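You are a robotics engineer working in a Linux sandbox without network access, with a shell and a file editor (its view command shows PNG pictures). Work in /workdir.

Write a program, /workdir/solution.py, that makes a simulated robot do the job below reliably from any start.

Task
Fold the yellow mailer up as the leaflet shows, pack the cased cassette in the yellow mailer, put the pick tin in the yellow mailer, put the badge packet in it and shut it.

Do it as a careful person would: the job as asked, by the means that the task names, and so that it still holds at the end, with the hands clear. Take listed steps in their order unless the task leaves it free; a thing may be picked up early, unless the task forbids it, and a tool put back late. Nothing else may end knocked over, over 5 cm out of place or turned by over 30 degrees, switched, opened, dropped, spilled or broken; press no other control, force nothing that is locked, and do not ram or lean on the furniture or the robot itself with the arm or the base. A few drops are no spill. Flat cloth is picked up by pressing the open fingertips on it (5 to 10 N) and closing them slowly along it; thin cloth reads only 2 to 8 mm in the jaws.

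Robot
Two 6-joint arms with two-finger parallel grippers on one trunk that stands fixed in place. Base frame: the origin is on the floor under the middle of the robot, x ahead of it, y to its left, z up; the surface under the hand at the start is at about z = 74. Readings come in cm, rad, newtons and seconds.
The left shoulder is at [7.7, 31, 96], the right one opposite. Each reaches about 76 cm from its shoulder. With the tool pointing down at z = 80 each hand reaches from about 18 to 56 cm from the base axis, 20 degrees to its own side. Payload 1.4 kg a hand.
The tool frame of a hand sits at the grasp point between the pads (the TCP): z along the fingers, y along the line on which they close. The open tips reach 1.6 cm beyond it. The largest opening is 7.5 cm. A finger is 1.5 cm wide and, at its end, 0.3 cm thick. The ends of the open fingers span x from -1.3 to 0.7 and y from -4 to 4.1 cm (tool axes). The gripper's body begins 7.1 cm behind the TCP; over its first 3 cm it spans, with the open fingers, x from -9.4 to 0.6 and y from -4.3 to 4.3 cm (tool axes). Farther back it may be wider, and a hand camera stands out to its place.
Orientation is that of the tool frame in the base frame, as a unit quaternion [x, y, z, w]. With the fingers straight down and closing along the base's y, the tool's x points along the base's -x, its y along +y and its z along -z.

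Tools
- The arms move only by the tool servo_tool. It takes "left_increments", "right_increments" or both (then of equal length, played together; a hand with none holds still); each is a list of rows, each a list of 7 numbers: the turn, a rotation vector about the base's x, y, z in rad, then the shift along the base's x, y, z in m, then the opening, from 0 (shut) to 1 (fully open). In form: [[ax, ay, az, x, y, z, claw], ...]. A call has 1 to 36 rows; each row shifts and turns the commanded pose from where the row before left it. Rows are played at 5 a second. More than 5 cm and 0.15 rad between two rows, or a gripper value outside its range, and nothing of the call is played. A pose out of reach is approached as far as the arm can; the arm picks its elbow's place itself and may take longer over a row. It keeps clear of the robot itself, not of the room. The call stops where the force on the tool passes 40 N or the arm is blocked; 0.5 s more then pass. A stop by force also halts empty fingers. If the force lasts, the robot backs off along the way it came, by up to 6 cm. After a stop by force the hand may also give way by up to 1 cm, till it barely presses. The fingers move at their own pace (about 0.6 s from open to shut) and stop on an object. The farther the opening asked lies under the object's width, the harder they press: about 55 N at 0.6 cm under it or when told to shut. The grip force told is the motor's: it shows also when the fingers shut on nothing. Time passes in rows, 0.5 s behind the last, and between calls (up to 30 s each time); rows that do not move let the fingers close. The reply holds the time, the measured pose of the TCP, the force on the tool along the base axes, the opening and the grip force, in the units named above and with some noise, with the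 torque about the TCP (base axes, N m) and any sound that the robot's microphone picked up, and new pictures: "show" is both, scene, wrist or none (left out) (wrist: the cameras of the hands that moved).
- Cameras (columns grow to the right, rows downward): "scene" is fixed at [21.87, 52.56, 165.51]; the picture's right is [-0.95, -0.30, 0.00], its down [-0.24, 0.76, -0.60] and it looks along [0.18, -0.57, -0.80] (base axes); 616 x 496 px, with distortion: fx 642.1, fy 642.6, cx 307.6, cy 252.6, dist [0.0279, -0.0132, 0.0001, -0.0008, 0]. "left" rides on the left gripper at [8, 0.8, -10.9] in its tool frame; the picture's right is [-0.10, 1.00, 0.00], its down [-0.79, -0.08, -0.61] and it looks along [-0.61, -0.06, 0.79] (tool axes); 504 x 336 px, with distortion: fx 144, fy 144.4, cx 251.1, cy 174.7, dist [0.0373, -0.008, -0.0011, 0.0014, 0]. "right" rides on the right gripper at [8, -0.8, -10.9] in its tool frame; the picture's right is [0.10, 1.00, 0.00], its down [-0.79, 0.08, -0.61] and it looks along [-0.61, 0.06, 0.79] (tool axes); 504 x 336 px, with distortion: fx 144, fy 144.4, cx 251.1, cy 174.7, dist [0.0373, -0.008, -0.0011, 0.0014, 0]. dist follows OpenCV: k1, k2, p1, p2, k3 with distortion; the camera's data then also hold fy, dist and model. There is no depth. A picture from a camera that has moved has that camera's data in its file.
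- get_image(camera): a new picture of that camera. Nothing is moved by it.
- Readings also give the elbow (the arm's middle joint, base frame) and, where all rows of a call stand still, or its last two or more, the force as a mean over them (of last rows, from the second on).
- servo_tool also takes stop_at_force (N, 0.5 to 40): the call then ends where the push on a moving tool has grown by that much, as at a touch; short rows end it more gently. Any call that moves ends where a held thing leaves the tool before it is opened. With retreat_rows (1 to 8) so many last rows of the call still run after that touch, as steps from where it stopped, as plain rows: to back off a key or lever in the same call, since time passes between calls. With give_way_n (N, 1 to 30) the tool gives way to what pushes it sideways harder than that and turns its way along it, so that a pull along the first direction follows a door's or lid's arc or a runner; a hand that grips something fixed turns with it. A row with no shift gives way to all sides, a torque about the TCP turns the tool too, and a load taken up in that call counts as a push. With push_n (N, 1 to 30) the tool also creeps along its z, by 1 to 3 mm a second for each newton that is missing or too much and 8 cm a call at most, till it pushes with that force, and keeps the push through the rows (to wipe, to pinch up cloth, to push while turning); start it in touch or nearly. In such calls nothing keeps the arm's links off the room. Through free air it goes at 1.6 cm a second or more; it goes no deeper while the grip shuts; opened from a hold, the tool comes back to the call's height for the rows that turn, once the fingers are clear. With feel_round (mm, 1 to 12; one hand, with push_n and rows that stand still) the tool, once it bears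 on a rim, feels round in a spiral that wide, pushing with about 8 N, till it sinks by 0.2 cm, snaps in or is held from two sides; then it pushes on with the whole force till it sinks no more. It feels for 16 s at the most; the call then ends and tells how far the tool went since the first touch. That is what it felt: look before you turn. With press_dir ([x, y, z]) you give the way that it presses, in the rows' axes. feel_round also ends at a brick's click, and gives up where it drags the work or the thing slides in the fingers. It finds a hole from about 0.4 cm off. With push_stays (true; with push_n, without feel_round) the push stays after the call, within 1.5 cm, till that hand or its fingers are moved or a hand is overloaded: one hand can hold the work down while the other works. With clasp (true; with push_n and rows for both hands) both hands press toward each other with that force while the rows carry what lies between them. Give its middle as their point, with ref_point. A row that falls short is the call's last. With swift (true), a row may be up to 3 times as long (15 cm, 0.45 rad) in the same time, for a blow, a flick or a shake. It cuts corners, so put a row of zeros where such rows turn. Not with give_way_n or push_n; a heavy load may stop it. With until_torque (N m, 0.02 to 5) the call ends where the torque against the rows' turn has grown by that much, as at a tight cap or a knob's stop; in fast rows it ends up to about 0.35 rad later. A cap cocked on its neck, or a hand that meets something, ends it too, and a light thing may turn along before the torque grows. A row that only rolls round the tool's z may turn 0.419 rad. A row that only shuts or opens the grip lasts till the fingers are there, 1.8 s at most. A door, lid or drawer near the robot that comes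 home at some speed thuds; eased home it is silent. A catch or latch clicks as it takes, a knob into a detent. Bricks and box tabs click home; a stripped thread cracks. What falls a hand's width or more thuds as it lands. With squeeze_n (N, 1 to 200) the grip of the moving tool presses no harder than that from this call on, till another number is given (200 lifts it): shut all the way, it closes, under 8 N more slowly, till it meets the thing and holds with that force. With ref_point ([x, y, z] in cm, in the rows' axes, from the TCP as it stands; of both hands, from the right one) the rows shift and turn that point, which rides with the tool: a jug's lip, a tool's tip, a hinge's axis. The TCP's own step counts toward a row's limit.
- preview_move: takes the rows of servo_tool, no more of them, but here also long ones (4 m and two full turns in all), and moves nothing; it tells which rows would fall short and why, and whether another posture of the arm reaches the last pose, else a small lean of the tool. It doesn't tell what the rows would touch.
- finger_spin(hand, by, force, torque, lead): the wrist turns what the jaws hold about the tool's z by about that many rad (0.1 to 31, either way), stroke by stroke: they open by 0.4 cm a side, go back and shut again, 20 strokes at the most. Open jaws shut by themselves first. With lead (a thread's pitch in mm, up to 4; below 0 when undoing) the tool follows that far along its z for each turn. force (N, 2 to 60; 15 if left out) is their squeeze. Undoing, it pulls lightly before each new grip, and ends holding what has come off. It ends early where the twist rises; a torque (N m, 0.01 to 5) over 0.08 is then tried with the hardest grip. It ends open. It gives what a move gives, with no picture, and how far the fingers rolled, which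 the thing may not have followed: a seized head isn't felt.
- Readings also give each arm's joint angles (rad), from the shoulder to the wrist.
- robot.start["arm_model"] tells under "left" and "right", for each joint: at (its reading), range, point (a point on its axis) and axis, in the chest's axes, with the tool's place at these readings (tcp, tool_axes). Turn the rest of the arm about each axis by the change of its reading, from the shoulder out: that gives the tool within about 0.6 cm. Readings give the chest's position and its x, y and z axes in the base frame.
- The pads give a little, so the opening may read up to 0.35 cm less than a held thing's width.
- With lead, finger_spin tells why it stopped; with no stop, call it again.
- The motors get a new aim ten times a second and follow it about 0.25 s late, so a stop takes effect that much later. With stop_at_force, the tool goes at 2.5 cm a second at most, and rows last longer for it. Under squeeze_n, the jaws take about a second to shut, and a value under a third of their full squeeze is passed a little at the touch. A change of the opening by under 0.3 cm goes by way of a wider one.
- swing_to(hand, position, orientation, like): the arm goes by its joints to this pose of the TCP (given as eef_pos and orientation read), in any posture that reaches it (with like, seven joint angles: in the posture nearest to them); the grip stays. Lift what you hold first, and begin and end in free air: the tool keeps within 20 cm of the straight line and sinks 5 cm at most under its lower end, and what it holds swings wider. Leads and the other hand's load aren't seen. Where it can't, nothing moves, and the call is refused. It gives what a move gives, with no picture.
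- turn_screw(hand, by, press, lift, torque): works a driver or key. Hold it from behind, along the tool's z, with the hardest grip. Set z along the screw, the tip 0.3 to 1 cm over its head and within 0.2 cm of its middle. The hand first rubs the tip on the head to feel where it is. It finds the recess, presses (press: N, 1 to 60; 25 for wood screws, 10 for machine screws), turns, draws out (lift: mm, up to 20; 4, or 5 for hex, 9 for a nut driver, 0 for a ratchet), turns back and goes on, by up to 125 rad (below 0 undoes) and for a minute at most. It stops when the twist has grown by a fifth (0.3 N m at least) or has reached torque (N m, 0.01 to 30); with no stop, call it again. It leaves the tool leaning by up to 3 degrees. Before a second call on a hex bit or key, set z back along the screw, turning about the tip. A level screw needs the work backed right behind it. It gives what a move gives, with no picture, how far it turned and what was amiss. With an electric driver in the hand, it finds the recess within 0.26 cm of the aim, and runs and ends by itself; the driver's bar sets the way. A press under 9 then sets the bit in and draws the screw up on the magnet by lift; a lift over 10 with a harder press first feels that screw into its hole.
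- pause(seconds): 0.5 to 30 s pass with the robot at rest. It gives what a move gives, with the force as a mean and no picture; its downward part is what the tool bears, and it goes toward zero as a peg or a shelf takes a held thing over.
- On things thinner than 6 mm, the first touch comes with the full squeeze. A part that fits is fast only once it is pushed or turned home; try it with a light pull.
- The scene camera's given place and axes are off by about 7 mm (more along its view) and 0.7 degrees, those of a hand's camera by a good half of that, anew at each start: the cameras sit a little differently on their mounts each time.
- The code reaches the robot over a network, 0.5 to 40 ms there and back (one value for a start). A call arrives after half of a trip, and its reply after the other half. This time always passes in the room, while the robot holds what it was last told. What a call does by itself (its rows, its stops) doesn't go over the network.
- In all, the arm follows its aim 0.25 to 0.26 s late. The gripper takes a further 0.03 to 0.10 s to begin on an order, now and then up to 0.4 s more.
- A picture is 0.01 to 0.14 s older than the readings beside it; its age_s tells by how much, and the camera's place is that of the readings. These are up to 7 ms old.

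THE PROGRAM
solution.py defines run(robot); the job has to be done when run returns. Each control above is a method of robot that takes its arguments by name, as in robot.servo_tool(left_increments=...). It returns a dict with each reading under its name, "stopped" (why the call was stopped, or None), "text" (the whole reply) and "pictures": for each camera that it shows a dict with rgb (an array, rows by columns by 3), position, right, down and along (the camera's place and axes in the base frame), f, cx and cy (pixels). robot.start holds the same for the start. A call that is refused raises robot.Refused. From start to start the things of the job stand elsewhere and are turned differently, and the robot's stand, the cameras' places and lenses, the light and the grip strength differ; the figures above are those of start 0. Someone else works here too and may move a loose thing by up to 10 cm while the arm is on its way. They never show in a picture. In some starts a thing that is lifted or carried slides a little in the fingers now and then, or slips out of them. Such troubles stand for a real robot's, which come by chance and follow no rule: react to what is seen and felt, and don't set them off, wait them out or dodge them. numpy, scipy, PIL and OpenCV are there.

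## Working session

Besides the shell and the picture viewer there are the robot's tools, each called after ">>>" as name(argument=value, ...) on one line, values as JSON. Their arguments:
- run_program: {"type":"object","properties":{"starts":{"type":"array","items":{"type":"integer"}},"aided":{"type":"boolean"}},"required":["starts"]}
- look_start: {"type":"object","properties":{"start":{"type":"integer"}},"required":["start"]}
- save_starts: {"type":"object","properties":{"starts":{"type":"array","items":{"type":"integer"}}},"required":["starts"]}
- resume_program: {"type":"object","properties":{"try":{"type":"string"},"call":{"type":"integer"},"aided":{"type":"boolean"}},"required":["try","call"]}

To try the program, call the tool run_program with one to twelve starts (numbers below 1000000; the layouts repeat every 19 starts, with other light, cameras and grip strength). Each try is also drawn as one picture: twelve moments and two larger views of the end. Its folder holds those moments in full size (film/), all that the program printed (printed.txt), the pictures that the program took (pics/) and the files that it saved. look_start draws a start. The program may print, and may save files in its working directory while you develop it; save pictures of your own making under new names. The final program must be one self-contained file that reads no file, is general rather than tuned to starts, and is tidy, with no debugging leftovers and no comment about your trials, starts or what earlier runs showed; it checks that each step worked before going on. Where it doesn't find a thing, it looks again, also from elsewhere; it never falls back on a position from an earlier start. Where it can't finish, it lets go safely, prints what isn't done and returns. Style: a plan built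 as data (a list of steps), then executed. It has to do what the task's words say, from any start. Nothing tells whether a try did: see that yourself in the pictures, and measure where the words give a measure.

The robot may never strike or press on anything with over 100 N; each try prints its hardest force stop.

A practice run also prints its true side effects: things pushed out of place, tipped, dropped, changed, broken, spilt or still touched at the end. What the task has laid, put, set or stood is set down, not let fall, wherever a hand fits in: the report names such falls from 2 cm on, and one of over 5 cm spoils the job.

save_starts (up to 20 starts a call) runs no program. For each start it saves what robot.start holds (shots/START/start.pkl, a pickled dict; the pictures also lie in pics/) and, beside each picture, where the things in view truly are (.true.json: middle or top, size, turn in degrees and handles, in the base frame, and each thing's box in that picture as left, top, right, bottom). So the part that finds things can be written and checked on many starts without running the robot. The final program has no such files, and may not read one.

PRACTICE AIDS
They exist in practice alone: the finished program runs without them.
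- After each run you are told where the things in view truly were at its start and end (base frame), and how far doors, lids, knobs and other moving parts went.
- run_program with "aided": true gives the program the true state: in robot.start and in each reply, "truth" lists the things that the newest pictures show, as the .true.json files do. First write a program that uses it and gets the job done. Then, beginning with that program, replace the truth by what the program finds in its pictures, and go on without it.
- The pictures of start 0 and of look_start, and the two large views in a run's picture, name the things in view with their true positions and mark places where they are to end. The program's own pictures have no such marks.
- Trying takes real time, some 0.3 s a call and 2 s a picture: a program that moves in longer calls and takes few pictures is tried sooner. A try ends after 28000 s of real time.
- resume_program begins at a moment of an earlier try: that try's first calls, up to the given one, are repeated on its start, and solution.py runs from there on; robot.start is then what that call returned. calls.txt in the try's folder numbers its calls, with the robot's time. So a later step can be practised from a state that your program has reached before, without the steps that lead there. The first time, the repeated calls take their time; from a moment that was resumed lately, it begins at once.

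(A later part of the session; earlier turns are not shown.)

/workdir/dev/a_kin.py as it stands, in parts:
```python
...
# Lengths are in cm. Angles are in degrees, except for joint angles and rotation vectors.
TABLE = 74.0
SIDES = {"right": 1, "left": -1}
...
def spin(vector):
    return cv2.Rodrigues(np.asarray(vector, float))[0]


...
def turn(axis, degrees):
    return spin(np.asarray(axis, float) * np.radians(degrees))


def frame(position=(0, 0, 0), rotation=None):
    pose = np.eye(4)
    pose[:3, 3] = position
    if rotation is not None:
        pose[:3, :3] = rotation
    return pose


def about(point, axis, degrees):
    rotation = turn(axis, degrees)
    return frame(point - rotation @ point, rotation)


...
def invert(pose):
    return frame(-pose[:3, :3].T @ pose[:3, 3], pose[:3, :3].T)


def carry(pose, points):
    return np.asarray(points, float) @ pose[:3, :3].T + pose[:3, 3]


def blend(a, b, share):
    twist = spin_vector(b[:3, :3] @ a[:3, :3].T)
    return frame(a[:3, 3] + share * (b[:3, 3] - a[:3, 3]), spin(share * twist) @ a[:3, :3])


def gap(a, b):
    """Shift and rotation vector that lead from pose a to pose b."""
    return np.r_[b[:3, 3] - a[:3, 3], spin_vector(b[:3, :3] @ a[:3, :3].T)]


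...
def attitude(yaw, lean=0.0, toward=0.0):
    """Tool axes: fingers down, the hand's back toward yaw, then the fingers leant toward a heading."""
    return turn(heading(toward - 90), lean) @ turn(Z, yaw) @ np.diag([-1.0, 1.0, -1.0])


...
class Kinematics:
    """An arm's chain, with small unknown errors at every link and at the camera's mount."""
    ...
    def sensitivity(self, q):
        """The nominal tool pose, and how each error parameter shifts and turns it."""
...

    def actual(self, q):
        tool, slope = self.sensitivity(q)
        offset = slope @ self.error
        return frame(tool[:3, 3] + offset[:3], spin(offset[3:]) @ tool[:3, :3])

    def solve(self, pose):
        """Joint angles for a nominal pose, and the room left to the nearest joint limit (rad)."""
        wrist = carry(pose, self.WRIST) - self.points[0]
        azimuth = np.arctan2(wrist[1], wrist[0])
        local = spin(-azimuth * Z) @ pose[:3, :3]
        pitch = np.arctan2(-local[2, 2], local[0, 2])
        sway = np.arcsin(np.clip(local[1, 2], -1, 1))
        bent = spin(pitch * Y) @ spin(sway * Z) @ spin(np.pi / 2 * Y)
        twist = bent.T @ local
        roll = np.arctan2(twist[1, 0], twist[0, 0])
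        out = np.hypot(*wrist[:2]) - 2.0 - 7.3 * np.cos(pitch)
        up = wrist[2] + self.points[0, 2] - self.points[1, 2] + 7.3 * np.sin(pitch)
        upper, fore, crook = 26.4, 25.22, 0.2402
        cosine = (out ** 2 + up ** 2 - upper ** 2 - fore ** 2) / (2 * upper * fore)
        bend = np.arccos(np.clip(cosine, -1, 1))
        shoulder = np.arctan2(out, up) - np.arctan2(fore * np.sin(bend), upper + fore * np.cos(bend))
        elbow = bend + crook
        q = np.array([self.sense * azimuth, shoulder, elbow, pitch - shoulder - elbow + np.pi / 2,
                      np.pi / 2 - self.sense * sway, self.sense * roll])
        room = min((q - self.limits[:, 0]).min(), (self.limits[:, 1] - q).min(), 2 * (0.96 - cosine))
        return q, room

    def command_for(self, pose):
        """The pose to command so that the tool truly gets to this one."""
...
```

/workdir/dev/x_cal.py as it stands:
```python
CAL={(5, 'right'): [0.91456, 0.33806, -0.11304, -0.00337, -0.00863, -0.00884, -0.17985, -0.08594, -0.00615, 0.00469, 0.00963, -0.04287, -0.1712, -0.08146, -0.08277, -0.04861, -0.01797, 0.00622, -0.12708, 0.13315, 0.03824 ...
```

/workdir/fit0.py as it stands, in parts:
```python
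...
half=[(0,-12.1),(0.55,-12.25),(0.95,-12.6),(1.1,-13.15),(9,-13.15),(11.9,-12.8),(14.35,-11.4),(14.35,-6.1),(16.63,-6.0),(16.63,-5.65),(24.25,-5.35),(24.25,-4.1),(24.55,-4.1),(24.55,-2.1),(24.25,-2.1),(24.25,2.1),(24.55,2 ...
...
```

View /workdir/start0/pics/000_scene.png

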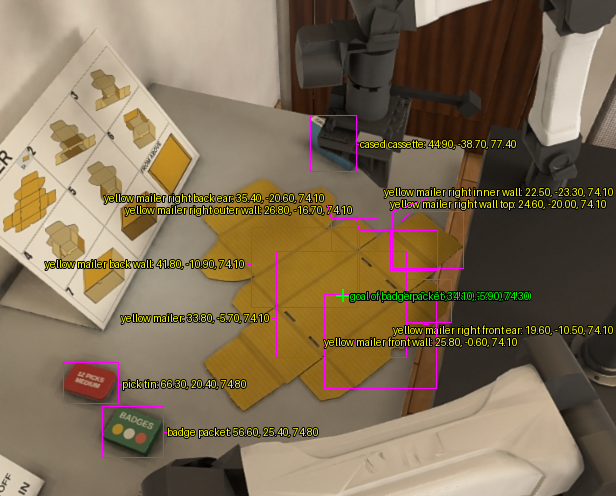

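```bash
cd /workdir; cat shots/0/*scene*.true.json 2>/dev/null | head -c 5000; ls shots/0 shots/0/pics; cat util.py; cat fit0.py
```

```text
shots/0:
pics
start.pkl

shots/0/pics:
000_left.json
000_left.png
000_left.true.json
000_right.json
000_right.png
000_right.true.json
000_scene.json
000_scene.png
000_scene.true.json
import cv2, numpy as np, pickle, json
def proj(cam,P):
    P=np.asarray(P,float)-cam['position']
    x=P@np.asarray(cam['right']); y=P@np.asarray(cam['down']); z=P@np.asarray(cam['along'])
    x=x/z;y=y/z
    k1,k2,p1,p2,k3=cam['dist']
    r2=x*x+y*y
    f=1+k1*r2+k2*r2**2+k3*r2**3
    xd=x*f+2*p1*x*y+p2*(r2+2*x*x); yd=y*f+p1*(r2+2*y*y)+2*p2*x*y
    return np.stack([cam['f']*xd+cam['cx'],cam['fy']*yd+cam['cy']],-1)
def truth(i):
    T={}
    for c in ['scene','left','right']:
        for t in json.load(open(f'/workdir/shots/{i}/pics/000_{c}.true.json'))['things']: T[t['name']]=t
    return T
def start(i): return pickle.load(open(f'/workdir/shots/{i}/start.pkl','rb'))
def ortho(cam,o,ex,ey,xr,yr,s):
    xs=np.arange(xr[0],xr[1],1/s); ys=np.arange(yr[1],yr[0],-1/s)
    X,Y=np.meshgrid(xs,ys)
    P=np.asarray(o)+X[...,None]*np.asarray(ex)+Y[...,None]*np.asarray(ey)
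    uv=proj(cam,P).astype(np.float32)
    return cv2.remap(cam['rgb'],uv[...,0],uv[...,1],cv2.INTER_CUBIC)
from util import *
from scipy.spatial.transform import Rotation as Rot
from scipy.ndimage import map_coordinates
np.set_printoptions(precision=2,suppress=True,linewidth=200)
half=[(0,-12.1),(0.55,-12.25),(0.95,-12.6),(1.1,-13.15),(9,-13.15),(11.9,-12.8),(14.35,-11.4),(14.35,-6.1),(16.63,-6.0),(16.63,-5.65),(24.25,-5.35),(24.25,-4.1),(24.55,-4.1),(24.55,-2.1),(24.25,-2.1),(24.25,2.1),(24.55,2.1),(24.55,4.1),(24.25,4.1),(24.25,5.35),(16.63,5.65),(16.63,6.0),(14.35,6.1),(14.35,11.4),(11.9,12.8),(9,13.0),(8.3,13.3),(9.5,13.7),(10.7,14.3),(12,15.3),(13.3,16.7),(14.6,18.3),(14.6,21.75),(8.3,24.1),(8.3,24.75),(7.85,24.75),(7.8,29.5),(7.5,30.5),(6.8,31.2),(5.8,31.55),(0,31.55)]
P=np.array(half+[(-x,y) for x,y in half[::-1]][1:-1])
pts=[];tan=[]
for a,b in zip(P,np.roll(P,-1,0)):
    L=np.linalg.norm(b-a)
    if L<1: continue
    n=int(L/0.5)
    for t in (np.arange(n)+.5)/n: pts.append(a+(b-a)*t); tan.append((b-a)/L)
pts=np.c_[pts,np.zeros(len(pts))];tan=np.c_[tan,np.zeros(len(pts))]
def yel(a):
    a=a.astype(np.float32); return (a[...,1]-a[...,2])/(a.sum(-1)+30)
def moved(cam,p):
    R=Rot.from_rotvec(p[3:]).as_matrix(); c=dict(cam)
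    c['position']=np.array(cam['position'])+p[:3]
    for k in ('right','down','along'): c[k]=R@cam[k]
    return c
def fit(cam,m):
    y=np.radians(m['yaw']); R=Rot.from_rotvec([0,0,y]).as_matrix(); o=np.array(m['centre']);o[2]=74.25
    W=pts@R.T+o; Tn=tan@R.T; N=np.cross(Tn,[0,0,1])
    Y=cv2.GaussianBlur(yel(cam['rgb']),(0,0),0.7); G=cam['rgb'].astype(np.float32).max(-1)
    p=np.zeros(6)
    for rng in (20,15,10,6,4,3,3,3):
        c=moved(cam,p); uv=proj(c,W); t=proj(c,W+0.05*Tn)-uv; n=np.c_[t[:,1],-t[:,0]]; n/=np.linalg.norm(n,axis=1)[:,None]
        n*=np.sign(((proj(c,W+0.05*N)-uv)*n).sum(1))[:,None]
        s=np.arange(-rng-2,rng+2.01,.5)
        Q=uv[:,None]+s[None,:,None]*n[:,None]
        v=map_coordinates(Y,[Q[...,1],Q[...,0]],order=1,cval=np.nan); g=map_coordinates(G,[Q[...,1],Q[...,0]],order=1)
        d=v[:,:-4]-v[:,4:]; d=np.nan_to_num(d); k=np.clip(d.argmax(1),1,d.shape[1]-2); i=np.arange(len(k))
        a,b,cc=d[i,k-1],d[i,k],d[i,k+1]; off=s[k+2]+0.5*np.clip(0.5*(a-cc)/(a-2*b+cc-1e-9),-1,1)
        ok=(b>0.06)&(g[i,np.minimum(k+7,len(s)-1)]>90)&(((W-c['position'])@c['along'])>3)
        if ok.sum()<40: return None
        tgt=uv+off[:,None]*n
        for it in range(4):
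            f=lambda p:((proj(moved(cam,p),W[ok])-tgt[ok])*n[ok]).sum(1)
            r=f(p); J=np.stack([(f(p+1e-4*e)-r)/1e-4 for e in np.eye(6)],1); w=1/(1+(r/(rng/5))**2)
            Pr=np.diag([1,1,1,400,400,400.])*0.3
            p=p-np.linalg.solve(J.T@(J*w[:,None])+Pr,J.T@(w*r)+Pr@p)
    return p,ok.sum(),np.median(np.abs(r))
if __name__=='__main__':
  for i in range(19):
    T=truth(i); d=start(i)
    for c in ('scene','left','right'):
        cam=d['pictures'][c]; r=fit(cam,T['yellow mailer'])
        if r is None or r[1]<150: continue
        p=r[0]; ex=''
        if c!='scene':
            tcp=np.array(d[c+'_eef_pos']); ex=Rot.from_rotvec(p[3:]).apply(tcp-cam['position'])+cam['position']+p[:3]-tcp
        print(i,c,p[:3],np.degrees(p[3:]),r[1],round(r[2],2),ex)
```

```bash
cd /workdir; cat > t6.py <<'E'
exec(open('dev/a_kin.py').read())
import pickle
np.set_printoptions(precision=2,suppress=True,linewidth=200)
for f in ('runs/017_start5/log.pkl','runs/017_start2/log.pkl'):
    am,ch,LOG=pickle.load(open(f,'rb'))
    K={s:Kinematics(am[s],np.array(ch)) for s in SIDES}
    print(ch, am['left']['at'], am['left']['tcp'], am['left']['point'][0])
    for c,r in LOG[:14]+LOG[-5:]:
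        s='left'
        T=frame(r[s+'_eef_pos'],Rotation.from_quat(r[s+'_orientation']).as_matrix())
        q=np.array(r[s+'_joint angles'])[K[s].JOINTS]; qc=K[s].solve(c[s])[0]; qr=K[s].solve(T)[0]
        g=gap(c[s],T)
        print(round(r['time_s'],1),g[:3],np.degrees(g[3:]),np.degrees(qr-qc),np.degrees(q-qr),r[s+'_force'])
print(LOG[3][1]['text'])
E
python3 t6.py
```

```text
[0.01, 0.0, 95.99] [0.53023, 0.25587, 0.0, 1.64724, 1.23587, 1.57621, 0.52709] [30.86, 12.97, -0.84] [6.0, 30.0, -4.09]
2.3 [0.09 0.02 0.13] [ 0.09 -0.24  0.16] [-0.04 -0.37  0.    0.07  0.17  0.12] [ 0.08 -0.13  0.1  -0.06 -0.06  0.16] [-0.8, -0.2, 1.9]
3.2 [0.08 0.01 0.14] [ 0.09 -0.24  0.16] [-0.01 -0.4   0.02  0.06  0.18  0.16] [ 0.12 -0.1   0.09 -0.06  0.05  0.24] [0.0, -1.0, 1.4]
4.0 [0.08 0.01 0.14] [ 0.09 -0.24  0.16] [-0.01 -0.4   0.02  0.06  0.18  0.16] [ 0.12 -0.1   0.09 -0.06  0.05  0.24] [-0.7, -0.5, 0.6]
4.7 [0.07 0.01 0.14] [ 0.09 -0.24  0.16] [-0.01 -0.42  0.05  0.04  0.18  0.16] [ 0.11 -0.08  0.06 -0.04  0.05  0.23] [0.3, 0.1, 1.3]
5.5 [0.07 0.01 0.14] [ 0.09 -0.24  0.16] [-0.01 -0.42  0.05  0.04  0.18  0.16] [ 0.11 -0.08  0.06 -0.04  0.05  0.23] [0.0, -0.1, 0.9]
7.4 [-0.08  0.17  0.42] [-0.53  0.09  0.12] [-0.5  -0.86  0.48  0.56 -0.62 -0.33] [ 0.09 -0.09  0.17 -0.34  0.06  0.24] [-1.3, 1.1, 3.5]
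9.1 [-0.43  0.78  0.15] [0.13 1.9  0.78] [-1.35 -0.47  0.81  1.82 -0.77 -0.46] [ 0.08  0.    0.05 -0.14  0.06  0.2 ] [-0.3, 6.9, 4.4]
10.9 [-0.17  0.36 -0.51] [0.95 0.18 0.49] [-0.21  0.41  0.6  -0.34  0.82 -0.14] [ 0.14 -0.14  0.09 -0.09  0.11  0.16] [0.1, 0.5, -0.5]
12.8 [-0.12 -0.02 -0.05] [ 0.15 -0.04  0.16] [ 0.16 -0.11  0.45 -0.65  0.24  0.42] [ 0.09 -0.08  0.04 -0.11  0.1   0.24] [-2.3, -0.3, 3.0]
14.0 [0.8  5.86 0.63] [-0.55 -0.33  0.14] [-11.99  -3.33   1.64  13.03  -5.28 -15.93] [ 0.19 -0.07  0.1  -0.16  0.08  0.2 ] [0.5, 0.3, 2.0]
15.1 [0.57 5.83 0.4 ] [-0.44 -0.03  0.24] [-11.69  -2.87   1.81  12.34  -5.09 -15.4 ] [ 0.14 -0.07 -0.08  0.16  0.02  0.1 ] [1.3, 0.0, -3.2]
16.3 [0.45 5.92 0.31] [-0.43  0.17  0.14] [-11.43  -2.66   1.8   12.22  -5.04 -15.21] [ 0.17 -0.15 -0.01  0.01  0.12  0.27] [0.0, 0.0, -1.6]
17.4 [0.46 5.87 0.33] [-0.43  0.12  0.04] [-10.69  -2.72   1.99  11.28  -4.85 -14.24] [ 0.11 -0.11  0.05 -0.09  0.03  0.23] [-0.6, 1.3, -3.5]
18.8 [0.64 5.88 0.63] [-0.66 -0.48  0.09] [-10.14  -3.37   2.4   10.14  -4.68 -13.3 ] [ 0.1  -0.1   0.05 -0.02  0.02  0.09] [-1.2, 0.6, 1.6]
28.8 [ 2.81  1.91 -0.95] [-0.09 -0.08  0.04] [-4.81  2.81 -2.31  1.33 -1.64 -4.89] [ 0.06  0.02 -0.05  0.12  0.11  0.14] [-2.5, 2.0, 0.4]
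30.1 [ 2.78  1.94 -0.94] [ 0.19 -0.    0.09] [-4.52  3.05 -3.12  2.09 -1.3  -4.63] [-0.03  0.01  0.02  0.1  -0.01  0.01] [-2.0, 1.9, 0.9]
31.3 [ 2.65  1.91 -0.9 ] [0.38 0.17 0.13] [-4.27  3.04 -3.46  2.6  -1.15 -4.37] [ 0.01  0.   -0.06  0.1  -0.04 -0.02] [-4.7, 2.5, 1.4]
32.2 [2.68 1.93 0.31] [-0.1   0.9   0.27] [-4.62  1.61 -4.25  5.07 -2.   -4.31] [ 0.07  0.02 -0.01  0.18  0.05 -0.07] [-6.1, 4.3, 8.2]
34.8 [ 2.88  2.03 -1.23] [ 0.12  0.61 -0.21] [-5.81  3.15 -1.82  1.37 -2.55 -5.89] [ 0.   -0.04  0.02  0.02 -0.03  0.02] [0.7, 0.5, 0.7]
[-0.01, 0.01, 96.01] [-0.45797, 0.09215, 0.0, 1.70972, 1.33221, 1.58947, -0.45291] [28.22, 43.44, 2.5] [6.0, 30.0, -4.09]
2.7 [0.33 0.16 0.2 ] [ 0.25 -0.4   0.07] [-0.29 -0.15 -0.67  0.74  0.32 -0.36] [ 0.1  -0.13  0.05 -0.04  0.07  0.16] [-1.0, -0.1, 1.8]
3.6 [0.33 0.18 0.21] [ 0.25 -0.4   0.07] [-0.32 -0.17 -0.67  0.79  0.31 -0.4 ] [ 0.13 -0.22  0.05 -0.09  0.08  0.21] [0.0, -0.2, 0.3]
4.4 [0.33 0.18 0.21] [ 0.25 -0.4   0.07] [-0.32 -0.17 -0.67  0.79  0.31 -0.4 ] [ 0.13 -0.22  0.05 -0.09  0.08  0.21] [0.2, -0.5, 2.2]
5.2 [0.32 0.18 0.21] [ 0.25 -0.4   0.07] [-0.32 -0.18 -0.64  0.77  0.31 -0.4 ] [ 0.13 -0.09  0.03 -0.08  0.08  0.2 ] [0.2, 0.2, 0.8]
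5.9 [0.32 0.18 0.2 ] [ 0.25 -0.4   0.07] [-0.32 -0.17 -0.64  0.75  0.31 -0.4 ] [ 0.13 -0.11  0.02 -0.05  0.08  0.2 ] [0.1, 0.0, 0.9]
7.9 [-0.12 -0.01  0.34] [-0.25  0.34  0.23] [-0.05 -0.65  0.43  0.17 -0.29  0.39] [ 0.05 -0.23  0.03  0.1   0.05  0.13] [-1.0, 2.3, 4.9]
9.6 [-0.4   0.75  0.13] [0.31 2.1  0.68] [-1.13 -0.28  0.43  2.24 -0.61 -0.43] [ 0.05 -0.13  0.05  0.01  0.03  0.07] [0.7, 6.3, 3.5]
12.2 [-0.28  0.13  0.23] [-0.17  0.29 -0.33] [-0.05 -0.55  0.42  0.51 -0.42 -0.3 ] [ 0.03 -0.2   0.15 -0.14 -0.05  0.18] [-1.2, 0.7, 2.7]
14.3 [-0.16 -0.    0.09] [ 0.2  -0.   -0.13] [ 0.16 -0.4   0.3   0.17  0.2  -0.01] [ 0.13 -0.17  0.1  -0.08  0.1   0.17] [-1.3, 0.2, 0.2]
16.3 [-0.22  0.08  0.15] [-0.43 -0.18 -0.16] [ 0.09 -0.94  1.12 -0.62 -0.17 -0.08] [ 0.02  0.01 -0.04  0.09  0.    0.02] [-5.8, 5.5, -0.4]
17.5 [-0.1  -0.06  0.3 ] [-0.54 -0.06  0.07] [ 0.02 -0.76  0.53 -0.2  -0.34  0.08] [ 0.07 -0.06  0.05  0.12  0.06 -0.05] [1.0, -0.4, 0.3]
19.4 [-0.08 -0.09 -0.02] [-0.32 -0.09 -0.17] [ 0.12 -0.2   0.38 -0.48 -0.14 -0.05] [-0.02 -0.15  0.04  0.09  0.1  -0.02] [6.0, -5.8, -1.5]
20.7 [-0.16 -0.01 -0.09] [ 0.08  0.1  -0.09] [ 0.18  0.02  0.22 -0.11 -0.02  0.08] [-0.06 -0.07 -0.11  0.09  0.08  0.09] [5.6, -5.6, -1.7]
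21.8 [-0.25  0.03 -0.23] [0.34 0.49 0.12] [ 0.17  0.36  0.    0.25 -0.11  0.29] [ 0.08 -0.08  0.08  0.    0.03  0.02] [0.7, -0.6, 0.0]
34.9 [-0.25 -0.06  0.12] [ 0.19 -0.39  0.29] [ 0.46 -0.61  0.74 -0.52  0.61  0.64] [-0.06 -0.12  0.05  0.02 -0.06 -0.11] [-4.5, 3.8, 0.3]
36.2 [-0.17 -0.07  0.11] [ 0.19 -0.47  0.31] [ 0.4  -0.55  0.7  -0.61  0.64  0.6 ] [ 0.   -0.12  0.    0.08 -0.07 -0.11] [-2.7, 0.8, 0.2]
37.4 [-0.3   0.09  0.14] [ 0.39 -0.01  0.28] [ 0.29 -0.63  0.75 -0.07  0.45  0.5 ] [ 0.02 -0.01 -0.04  0.13  0.02  0.04] [-1.5, 0.7, 0.3]
38.4 [-0.11  0.03  0.34] [ 0.2  -0.34  0.28] [ 0.21 -0.8   0.6  -0.09  0.5   0.4 ] [ 0.   -0.08  0.08  0.04 -0.01  0.04] [-0.1, -0.3, 1.3]
40.7 [-0.08  0.19 -0.23] [ 0.12  0.66 -0.14] [-0.29  0.34  0.01  0.3  -0.52 -0.3 ] [-0.01 -0.14  0.11 -0.03 -0.06 -0.1 ] [6.7, -4.2, -2.6]
time_s: 5.2
left_eef_pos: [32.36, 10.34, 83.31]
left_orientation: [0.019, 0.929, -0.368, -0.04]
left_force: [0.2, 0.2, 0.8]
left_moment: [0.02, 0.0, 0.0]
left_gripper_width: 0.0
left_grasp_force: 44.8
left_joint angles: [0.262, 0.468, 0.0, 2.089, 0.459, 0.822, 0.271]
left_elbow: [19.58, 26.1, 119.44]
right_eef_pos: [42.5, -14.2, 75.94]
right_orientation: [0.059, 0.995, 0.011, 0.075]
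right_force: [-1.6, 0.3, 10.2]
right_moment: [-0.28, 0.17, -0.04]
right_gripper_width: 7.51
right_grasp_force: 0.0
right_joint angles: [0.374, 0.744, 0.0, 1.707, 0.545, 1.613, 0.489]
right_elbow: [24.51, -22.74, 115.24]
right joints allow a turn about the tool's z of: [1.571, -2.618]
chest position: [-0.02, 0.01, 96.01]
chest axes: [[1.0, 0.0, 0.0001], [0.0, 1.0, 0.0], [-0.0001, 0.0, 1.0]]
```

```bash
cd /workdir; python3 - <<'E'
import re
s=open('dev/a_kin.py').read()
old=s[s.index('    def actual(self, q):'):s.index('    def solve(self, pose):')]
new='''    def actual(self, pose):
        """Where the tool truly is when it reads this pose."""
        offset = self.sensitivity(self.solve(pose)[0])[1] @ self.error
        return frame(pose[:3, 3] + offset[:3], spin(offset[3:]) @ pose[:3, :3])

'''
s=s.replace(old,new)
open('dev/a_kin.py','w').write(s)
E
cat > dev/b_move.py <<'E'

# ---------------------------------------------------------------- moving

class Trouble(Exception):
    """A step did not work out."""


class Hands:
    """Both arms: their commanded poses, their readings, and moves given as true poses."""

    def __init__(self, robot):
        self.robot = robot
        self.reading = robot.start
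        chest = np.array(robot.start["chest position"])
        self.arm = {side: Kinematics(robot.start["arm_model"][side], chest) for side in SIDES}
        self.command = {side: self.read_pose(side) for side in SIDES}
        self.aim = dict(self.command)
        self.opening = {side: JAWS for side in SIDES}

    def read_pose(self, side):
        rotation = Rotation.from_quat(self.reading[side + "_orientation"]).as_matrix()
        return frame(self.reading[side + "_eef_pos"], rotation)

    def pose(self, side):
        return self.arm[side].actual(self.read_pose(side))

    def force(self, side):
        return np.array(self.reading[side + "_force"])

    def width(self, side):
        return self.reading[side + "_gripper_width"]

    def play(self, rows, **options):
        """Sends each hand's rows of (command pose, opening); returns why the arms stopped early, or None."""
        for first in range(0, len(next(iter(rows.values()))), 36):
            increments = {}
            for side in rows:
                increments[side + "_increments"] = []
                for pose, opening in rows[side][first:first + 36]:
                    step = gap(self.command[side], pose)
                    increments[side + "_increments"].append(
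                        [*map(float, np.r_[step[3:], step[:3] / 100, np.clip(opening / JAWS, 0, 1)])])
                    self.command[side], self.opening[side] = pose, opening
            self.reading = self.robot.servo_tool(**increments, **options)
            if self.reading["stopped"]:
                for side in rows:
                    self.command[side], self.aim[side] = self.read_pose(side), self.pose(side)
                return self.reading["stopped"]
        return None

    def move(self, paths, step=4.0, rest=0, **options):
        """Moves hands together along straight legs through their lists of (true pose, opening)."""
        rows = {side: [] for side in paths}
        for leg in range(max(len(path) for path in paths.values())):
            goals = {side: path[min(leg, len(path) - 1)] for side, path in paths.items()}
            spans = [gap(self.aim[side], goals[side][0]) for side in paths]
            count = max(max(np.linalg.norm(s[:3]) / step, np.linalg.norm(s[3:]) / 0.13) for s in spans)
            count = max(1, int(np.ceil(count - 0.05)))
            for side, (goal, opening) in goals.items():
                start, before = rows[side][-1] if rows[side] else (self.command[side], self.opening[side])
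                end = self.arm[side].command_for(goal)
                rows[side] += [(blend(start, end, share), before + share * (opening - before))
                               for share in np.arange(1, count + 1) / count]
                self.aim[side] = goal
        for side in rows:
            for pose, _ in rows[side]:
                if self.arm[side].solve(pose)[1] < 0:
                    raise Trouble(f"the {side} hand cannot reach {pose[:3, 3].round()} {self.arm[side].solve(pose)}")
        return self.play({side: rows[side] + rows[side][-1:] * rest for side in rows}, **options)
E
sed -i 's/^TABLE = 74.0/TABLE = 74.0\nJAWS = 7.5/' dev/a_kin.py
cat > dev/c_model.py <<'E'

# ---------------------------------------------------------------- the mailer
# Its frame has the origin under the middle of the base, x to the right and y toward the lid.

CARD = 0.3


def mirrored(half):
    return half + [(-x, y) for x, y in half[::-1]]


def cut_pattern():
    """Each panel's parent, the way it sticks out, its crease's distance that way, and its flat outline."""
    panels = {
        "base": (None, None, 0, mirrored([(9.32, -5.9), (9.32, 5.9)])),
        "front wall": ("base", -Y, 5.9, mirrored([(0.2, -12.1), (0.8, -12.4), (1.1, -13.15), (9, -13.15), (9, -5.9)])),
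        "back wall": ("base", Y, 5.9, mirrored([(9, 5.9), (9, 13.2)])),
        "lid": ("back wall", Y, 13.2, mirrored([(8.3, 13.2), (8.3, 24.75)])),
        "tuck": ("lid", Y, 24.75, mirrored([(7.85, 24.75), (7.8, 29.5), (7.5, 30.5), (6.8, 31.2), (5.8, 31.55)])),
    }
    ear = [(9, 6.2), (14, 6.2), (14.35, 6.6), (14.35, 11.4), (11.9, 12.8), (9, 13)]
    inner = [(17.32, -5.6), (24.25, -5.35), (24.25, -4.1), (24.55, -4.1), (24.55, -2.1), (24.25, -2.1)]
    wing = [(8.18, 13.45), (9.5, 13.7), (10.7, 14.3), (12, 15.3), (13.3, 16.7), (14.6, 18.3), (14.6, 21.75),
            (8.18, 24.1)]
    for side, sign in SIDES.items():
        for name, parent, crease, outline in [
            ("front ear", "front wall", 9, [(x, -y) for x, y in ear[::-1]]),
            ("back ear", "back wall", 9, ear),
            ("outer wall", "base", 9.32, [(9.32, -6), (16.63, -6), (16.63, 6), (9.32, 6)]),
            ("wall top", f"{side} outer wall", 16.63, [(16.63, -5.65), (17.32, -5.65), (17.32, 5.65), (16.63, 5.65)]),
            ("inner wall", f"{side} wall top", 17.32, inner + [(x, -y) for x, y in inner[::-1]]),
            ("lid wing", "lid", 8.18, wing),
        ]:
            panels[f"{side} {name}"] = (parent, sign * X, crease, [(sign * x, y) for x, y in outline[::sign]])
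    return panels


PANELS = cut_pattern()


def placement(name, folds):
    """Takes a panel from its place in the flat blank to its place under these fold angles."""
    parent, outward, crease, _ = PANELS[name]
    if parent is None:
        return np.eye(4)
    return placement(parent, folds) @ about(outward * crease + Z * CARD / 2, np.cross(outward, Z), folds.get(name, 0))


def spot(name, folds, x, y, z=0.0):
    """Where a point of a panel gets to; z is 0 on its outer face."""
    return carry(placement(name, folds), [x, y, z])
E
cat > dev/x_common.py <<'E'

import pickle, time
np.set_printoptions(precision=2,suppress=True,linewidth=200)
def thing(r,name):
    for t in r.get('truth',[]):
        if t['name']==name: return t
def angles(r):
    return {t['name'][14:]:t['now'] for t in r.get('truth',[]) if 'now' in t and t['name'].startswith('yellow')}
def mailer_true(r):
    m=thing(r,'yellow mailer')
    return m and frame([m['centre'][0],m['centre'][1],TABLE],turn(Z,m['yaw']))
HAND=np.array([[x,y,z] for x in(-9.4,0.6) for y in(-4.3,4.3) for z in(-7.1,-10)]+[[x,y,z] for x in(6.7,9.3) for y in(-2,2) for z in(-9.6,-12.2)]+[[x,y,-20] for x in(-7.4,-1.4) for y in(-3,3)])
class Lab:
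    def __init__(s,robot,start):
        if 'arm_model' not in robot.start: robot.start['arm_model']=ARM
        s.H=Hands(robot); s.M=mailer_true(robot.start); s.robot=robot; s.A={}; s.shown={}; s.calls=0
        for h in SIDES:
            s.H.arm[h].error=np.array(CAL[start,h]); s.H.aim[h]=s.H.pose(h)
            s.H.opening[h]=min(7.5,max(0.0,s.H.width(h)))
        s.tip={h:np.array([0.05,0,1.6]) for h in SIDES}
    def P(s,p,yaw=0,lean=0,toward=0,w=0,tip=(0.05,0,1.6)):
        R=s.M[:3,:3]@attitude(yaw+90,lean,toward+90); return frame(carry(s.M,p)-R@tip,R),w,np.array(tip)
    def side(s,sg,x,y,z,lean=60,w=3.75,yaw=0):
        return s.P((sg*x,y,z),yaw,lean,sg*90+yaw,w,(0.05,-sg*(w/2+0.3),1.6))
    def go(s,l=None,r=None,**k):
        p={}
        for h,a in (('left',l),('right',r)):
            if a is not None:
                a=a if isinstance(a,list) else [a]
                p[h]=[b[:2] for b in a]
                if len(a[-1])>2: s.tip[h]=a[-1][2]
                for b in a:
                    q=carry(b[0],HAND); d=np.maximum(q[:,0]-16,np.maximum(q[:,2]-86.3,abs(q[:,1])-42)).min()
                    if d<0.5: print('PLATE',h,round(d,1))
                    if q[:,2].min()<74.3: print('TABLE',h,round(q[:,2].min(),1))
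        out=s.H.move(p,**k)
        for h in p:
            e=np.linalg.norm(gap(s.H.command[h],s.H.read_pose(h))[:3])
            if e>2.5: print('LAG',h,round(e,1),[l for l in s.H.reading['text'].split('\n') if not l.startswith(('left_','right_','chest','time'))])
        return out
    def grip(s,h,w,**k):
        return s.H.move({h:[(s.H.aim[h],w)]},**k)
    def up(s,h,dz,w=None):
        return frame(s.H.aim[h][:3,3]+[0,0,dz],s.H.aim[h][:3,:3]),s.H.opening[h] if w is None else w
    def sync(s):
        m=mailer_true(s.H.reading)
        if m is not None: s.M=m
    def say(s,tag,hands=''):
        H=s.H; r=H.reading; o=f"{tag}[{r['time_s']:.0f}]"
        for h in SIDES:
            if h[0] in hands:
                p=carry(invert(s.M),carry(H.pose(h),s.tip[h])); f=s.M[:3,:3].T@H.force(h)
                o+=f" {h[0]}({p[0]:.1f},{p[1]:.1f},{p[2]:.1f} F{f[0]:.0f},{f[1]:.0f},{f[2]:.0f} w{H.width(h):.1f})"
        m=mailer_true(r); d=gap(np.eye(4),invert(s.M)@m) if m is not None else np.zeros(6); t=thing(r,'yellow mailer')
        ab=lambda n:''.join(w[0] for w in n.split())
        s.A.update(angles(r))
        for k,v in angles(r).items():
            if abs(v-s.shown.get(k,0))>1.5: o+=f" {ab(k)}{v:.0f}"; s.shown[k]=v
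        if t and (abs(d).max()>0.15 or abs(d[5])>0.015 or t['tilt']>1): o+=f" M{d[0]:.1f},{d[1]:.1f},{np.degrees(d[5]):.0f},t{t['tilt']}"
        if r['stopped']: o+=' STOP '+str(r['stopped'])[:60]
        o+=''.join(' '+l for l in r['text'].split('\n') if 'sound' in l or 'hear' in l or 'click' in l)
        print(o)
def which(robot):
    c=thing(robot.start,'yellow mailer')['centre']
    return {34:12,36:5,39:2,33:6}[round(c[0])]
E
cat > mk.sh <<'E'
#!/bin/bash
cd /workdir; cat dev/a_kin.py dev/b_move.py dev/c_model.py dev/x_common.py dev/x_cal.py "$@" > solution.py
E
cat > dev/x10.py <<'E'
def back_ears(L):
    go=L.go; S=L.say
    both=lambda f,**k: go(f(-1),f(1),**k)
    both(lambda s:[L.side(s,17,9.5,12,40)])
    both(lambda s:[L.side(s,15.8,9.5,2)]); both(lambda s:[L.side(s,15.6,9.5,-0.4)],step=1); S('down','lr')
    both(lambda s:[L.side(s,12.8,9.5,-0.3)],step=0.5); S('push','lr')
    arc=lambda s,A:[L.side(s,*spot('right back ear',{'right back ear':a},13,9.5,0)) for a in A]
    both(lambda s:arc(s,range(10,61,10)),step=1); S('60','lr')
    both(lambda s:arc(s,range(75,151,15)),step=1.2); S('150','lr')
    both(lambda s:arc(s,(160,170,180,186)),step=1,show='both'); S('186','lr')
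    both(lambda s:[L.side(s,6,9.5,4),L.side(s,8,9.5,7.5),L.side(s,14,5,14,30)],step=2,show='scene'); S('free','lr')
def hold(L,h,x,y,lean=0,w=7.5,yaw=0,deep=1.6):
    g={h[0]:[L.P((x,y,9),yaw,lean,0,w),L.P((x,y,1),yaw,lean,0,w)]}; L.go(**g)
    L.go(**{h[0]:L.P((x,y,0.3-deep),yaw,lean,0,w)},step=0.7); L.say('hold',h[0])
def back_wall(L,a0,a1,release=True):
    go=L.go; S=L.say
    G=lambda a,w,dz=0:L.P(spot('right back ear',{'right back ear':90,'back wall':a},12.9,10.1,0.15)+[0,0,dz],0,35,0,w,(0,0,0.9))
    go(r=[G(a0,3,6)]); go(r=G(a0,3),step=1.5); L.grip('right',0,squeeze_n=10); S('pinch','r')
    for b in (30,60,a1):
        if b>a0: go(r=[G(a,0) for a in np.linspace(a0,b,5)[1:]],step=1); S(f'bw{b}','lr'); a0=b
    if release:
        go(r=[G(a,0) for a in (80,65,50)],step=1.5); L.grip('right',2.5); go(r=L.up('right',6),show='scene'); S('rel','r')
def run(robot):
    n=which(robot); L=Lab(robot,n); go=L.go; S=L.say; P=L.P
    back_ears(L); L.sync()
    hold(L,'left',-4.3,-1.5,18); L.sync()
    back_wall(L,0,95)
    go(l=[L.up('left',9),L.side(-1,17,-9,9,45)]); L.sync()
    hold(L,'right',4.3,2.5,12); L.sync()
    go(l=L.side(-1,15.8,-10.2,2)); go(l=L.side(-1,15.6,-10.2,-0.4),step=1); S('down','l')
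    go(l=L.side(-1,12.8,-10.2,-0.3),step=0.5); S('push','l')
    go(l=[L.side(-1,12.6,-10.2,0.6),L.side(-1,12.4,-10.4,1.3)],step=0.5); S('lift','l')
    go(l=[L.side(-1,11,-11,0.3),L.side(-1,9,-11.6,0.1)],step=1); S('in','l')
    go(l=[L.side(-1,*spot('front wall',{'front wall':a},9,-11.6,-0.5)) for a in (15,25,35)],step=1,show='both'); S('35','l')
    go(l=[L.side(-1,9,-11.6,1.2),L.side(-1,15.5,-11.6,2.5),L.side(-1,15,-10,9,30)],step=1.5); S('out','l')
    a0=L.A['front wall']
    def N(a,push=0,dz=0):
        p=spot('front wall',{'front wall':a},-4.5,-13.15+push,0)
        return P(p+[0,0,dz],-90,25,-60,0,(0.05,0.4,0.8))
    go(l=[N(a0,-1.5,7),N(a0,-1)],step=3); S('front','l')
    go(l=[N(a0,0.6)],step=0.5); S('touch','l')
    go(l=[N(a,0.6) for a in np.linspace(a0,50,5)[1:]],step=1); S('50','l')
    go(l=[N(a,1) for a in (60,75,90)],step=1,show='both'); S('90','l')
    T=lambda a:P(spot('front wall',{'front wall':a},-4.5,-11.7,0),-90,25,-70,0,(0.05,0.3,1.6))
    go(l=[T(a) for a in (105,120,135,150)],step=1); S('150','l')
    go(l=[T(a) for a in (165,175,187)],step=1,show='both'); S('187','l')
    go(l=[T(a) for a in (160,135,110,90,70)],step=1.5,show='scene'); S('back','l')
E
./mk.sh dev/x10.py; python3 -c "
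exec(open('solution.py').read())
print(attitude(0,60,-90)@[0,1,0], attitude(-90,0,0)@[0,1,0]); print(spot('left inner wall',{'left outer wall':90,'left wall top':90,'left inner wall':90},-24.55,3,0.15))"
```

```text
[ 0.    0.5  -0.87] [1. 0. 0.]
[-8.63  3.    0.23]
```

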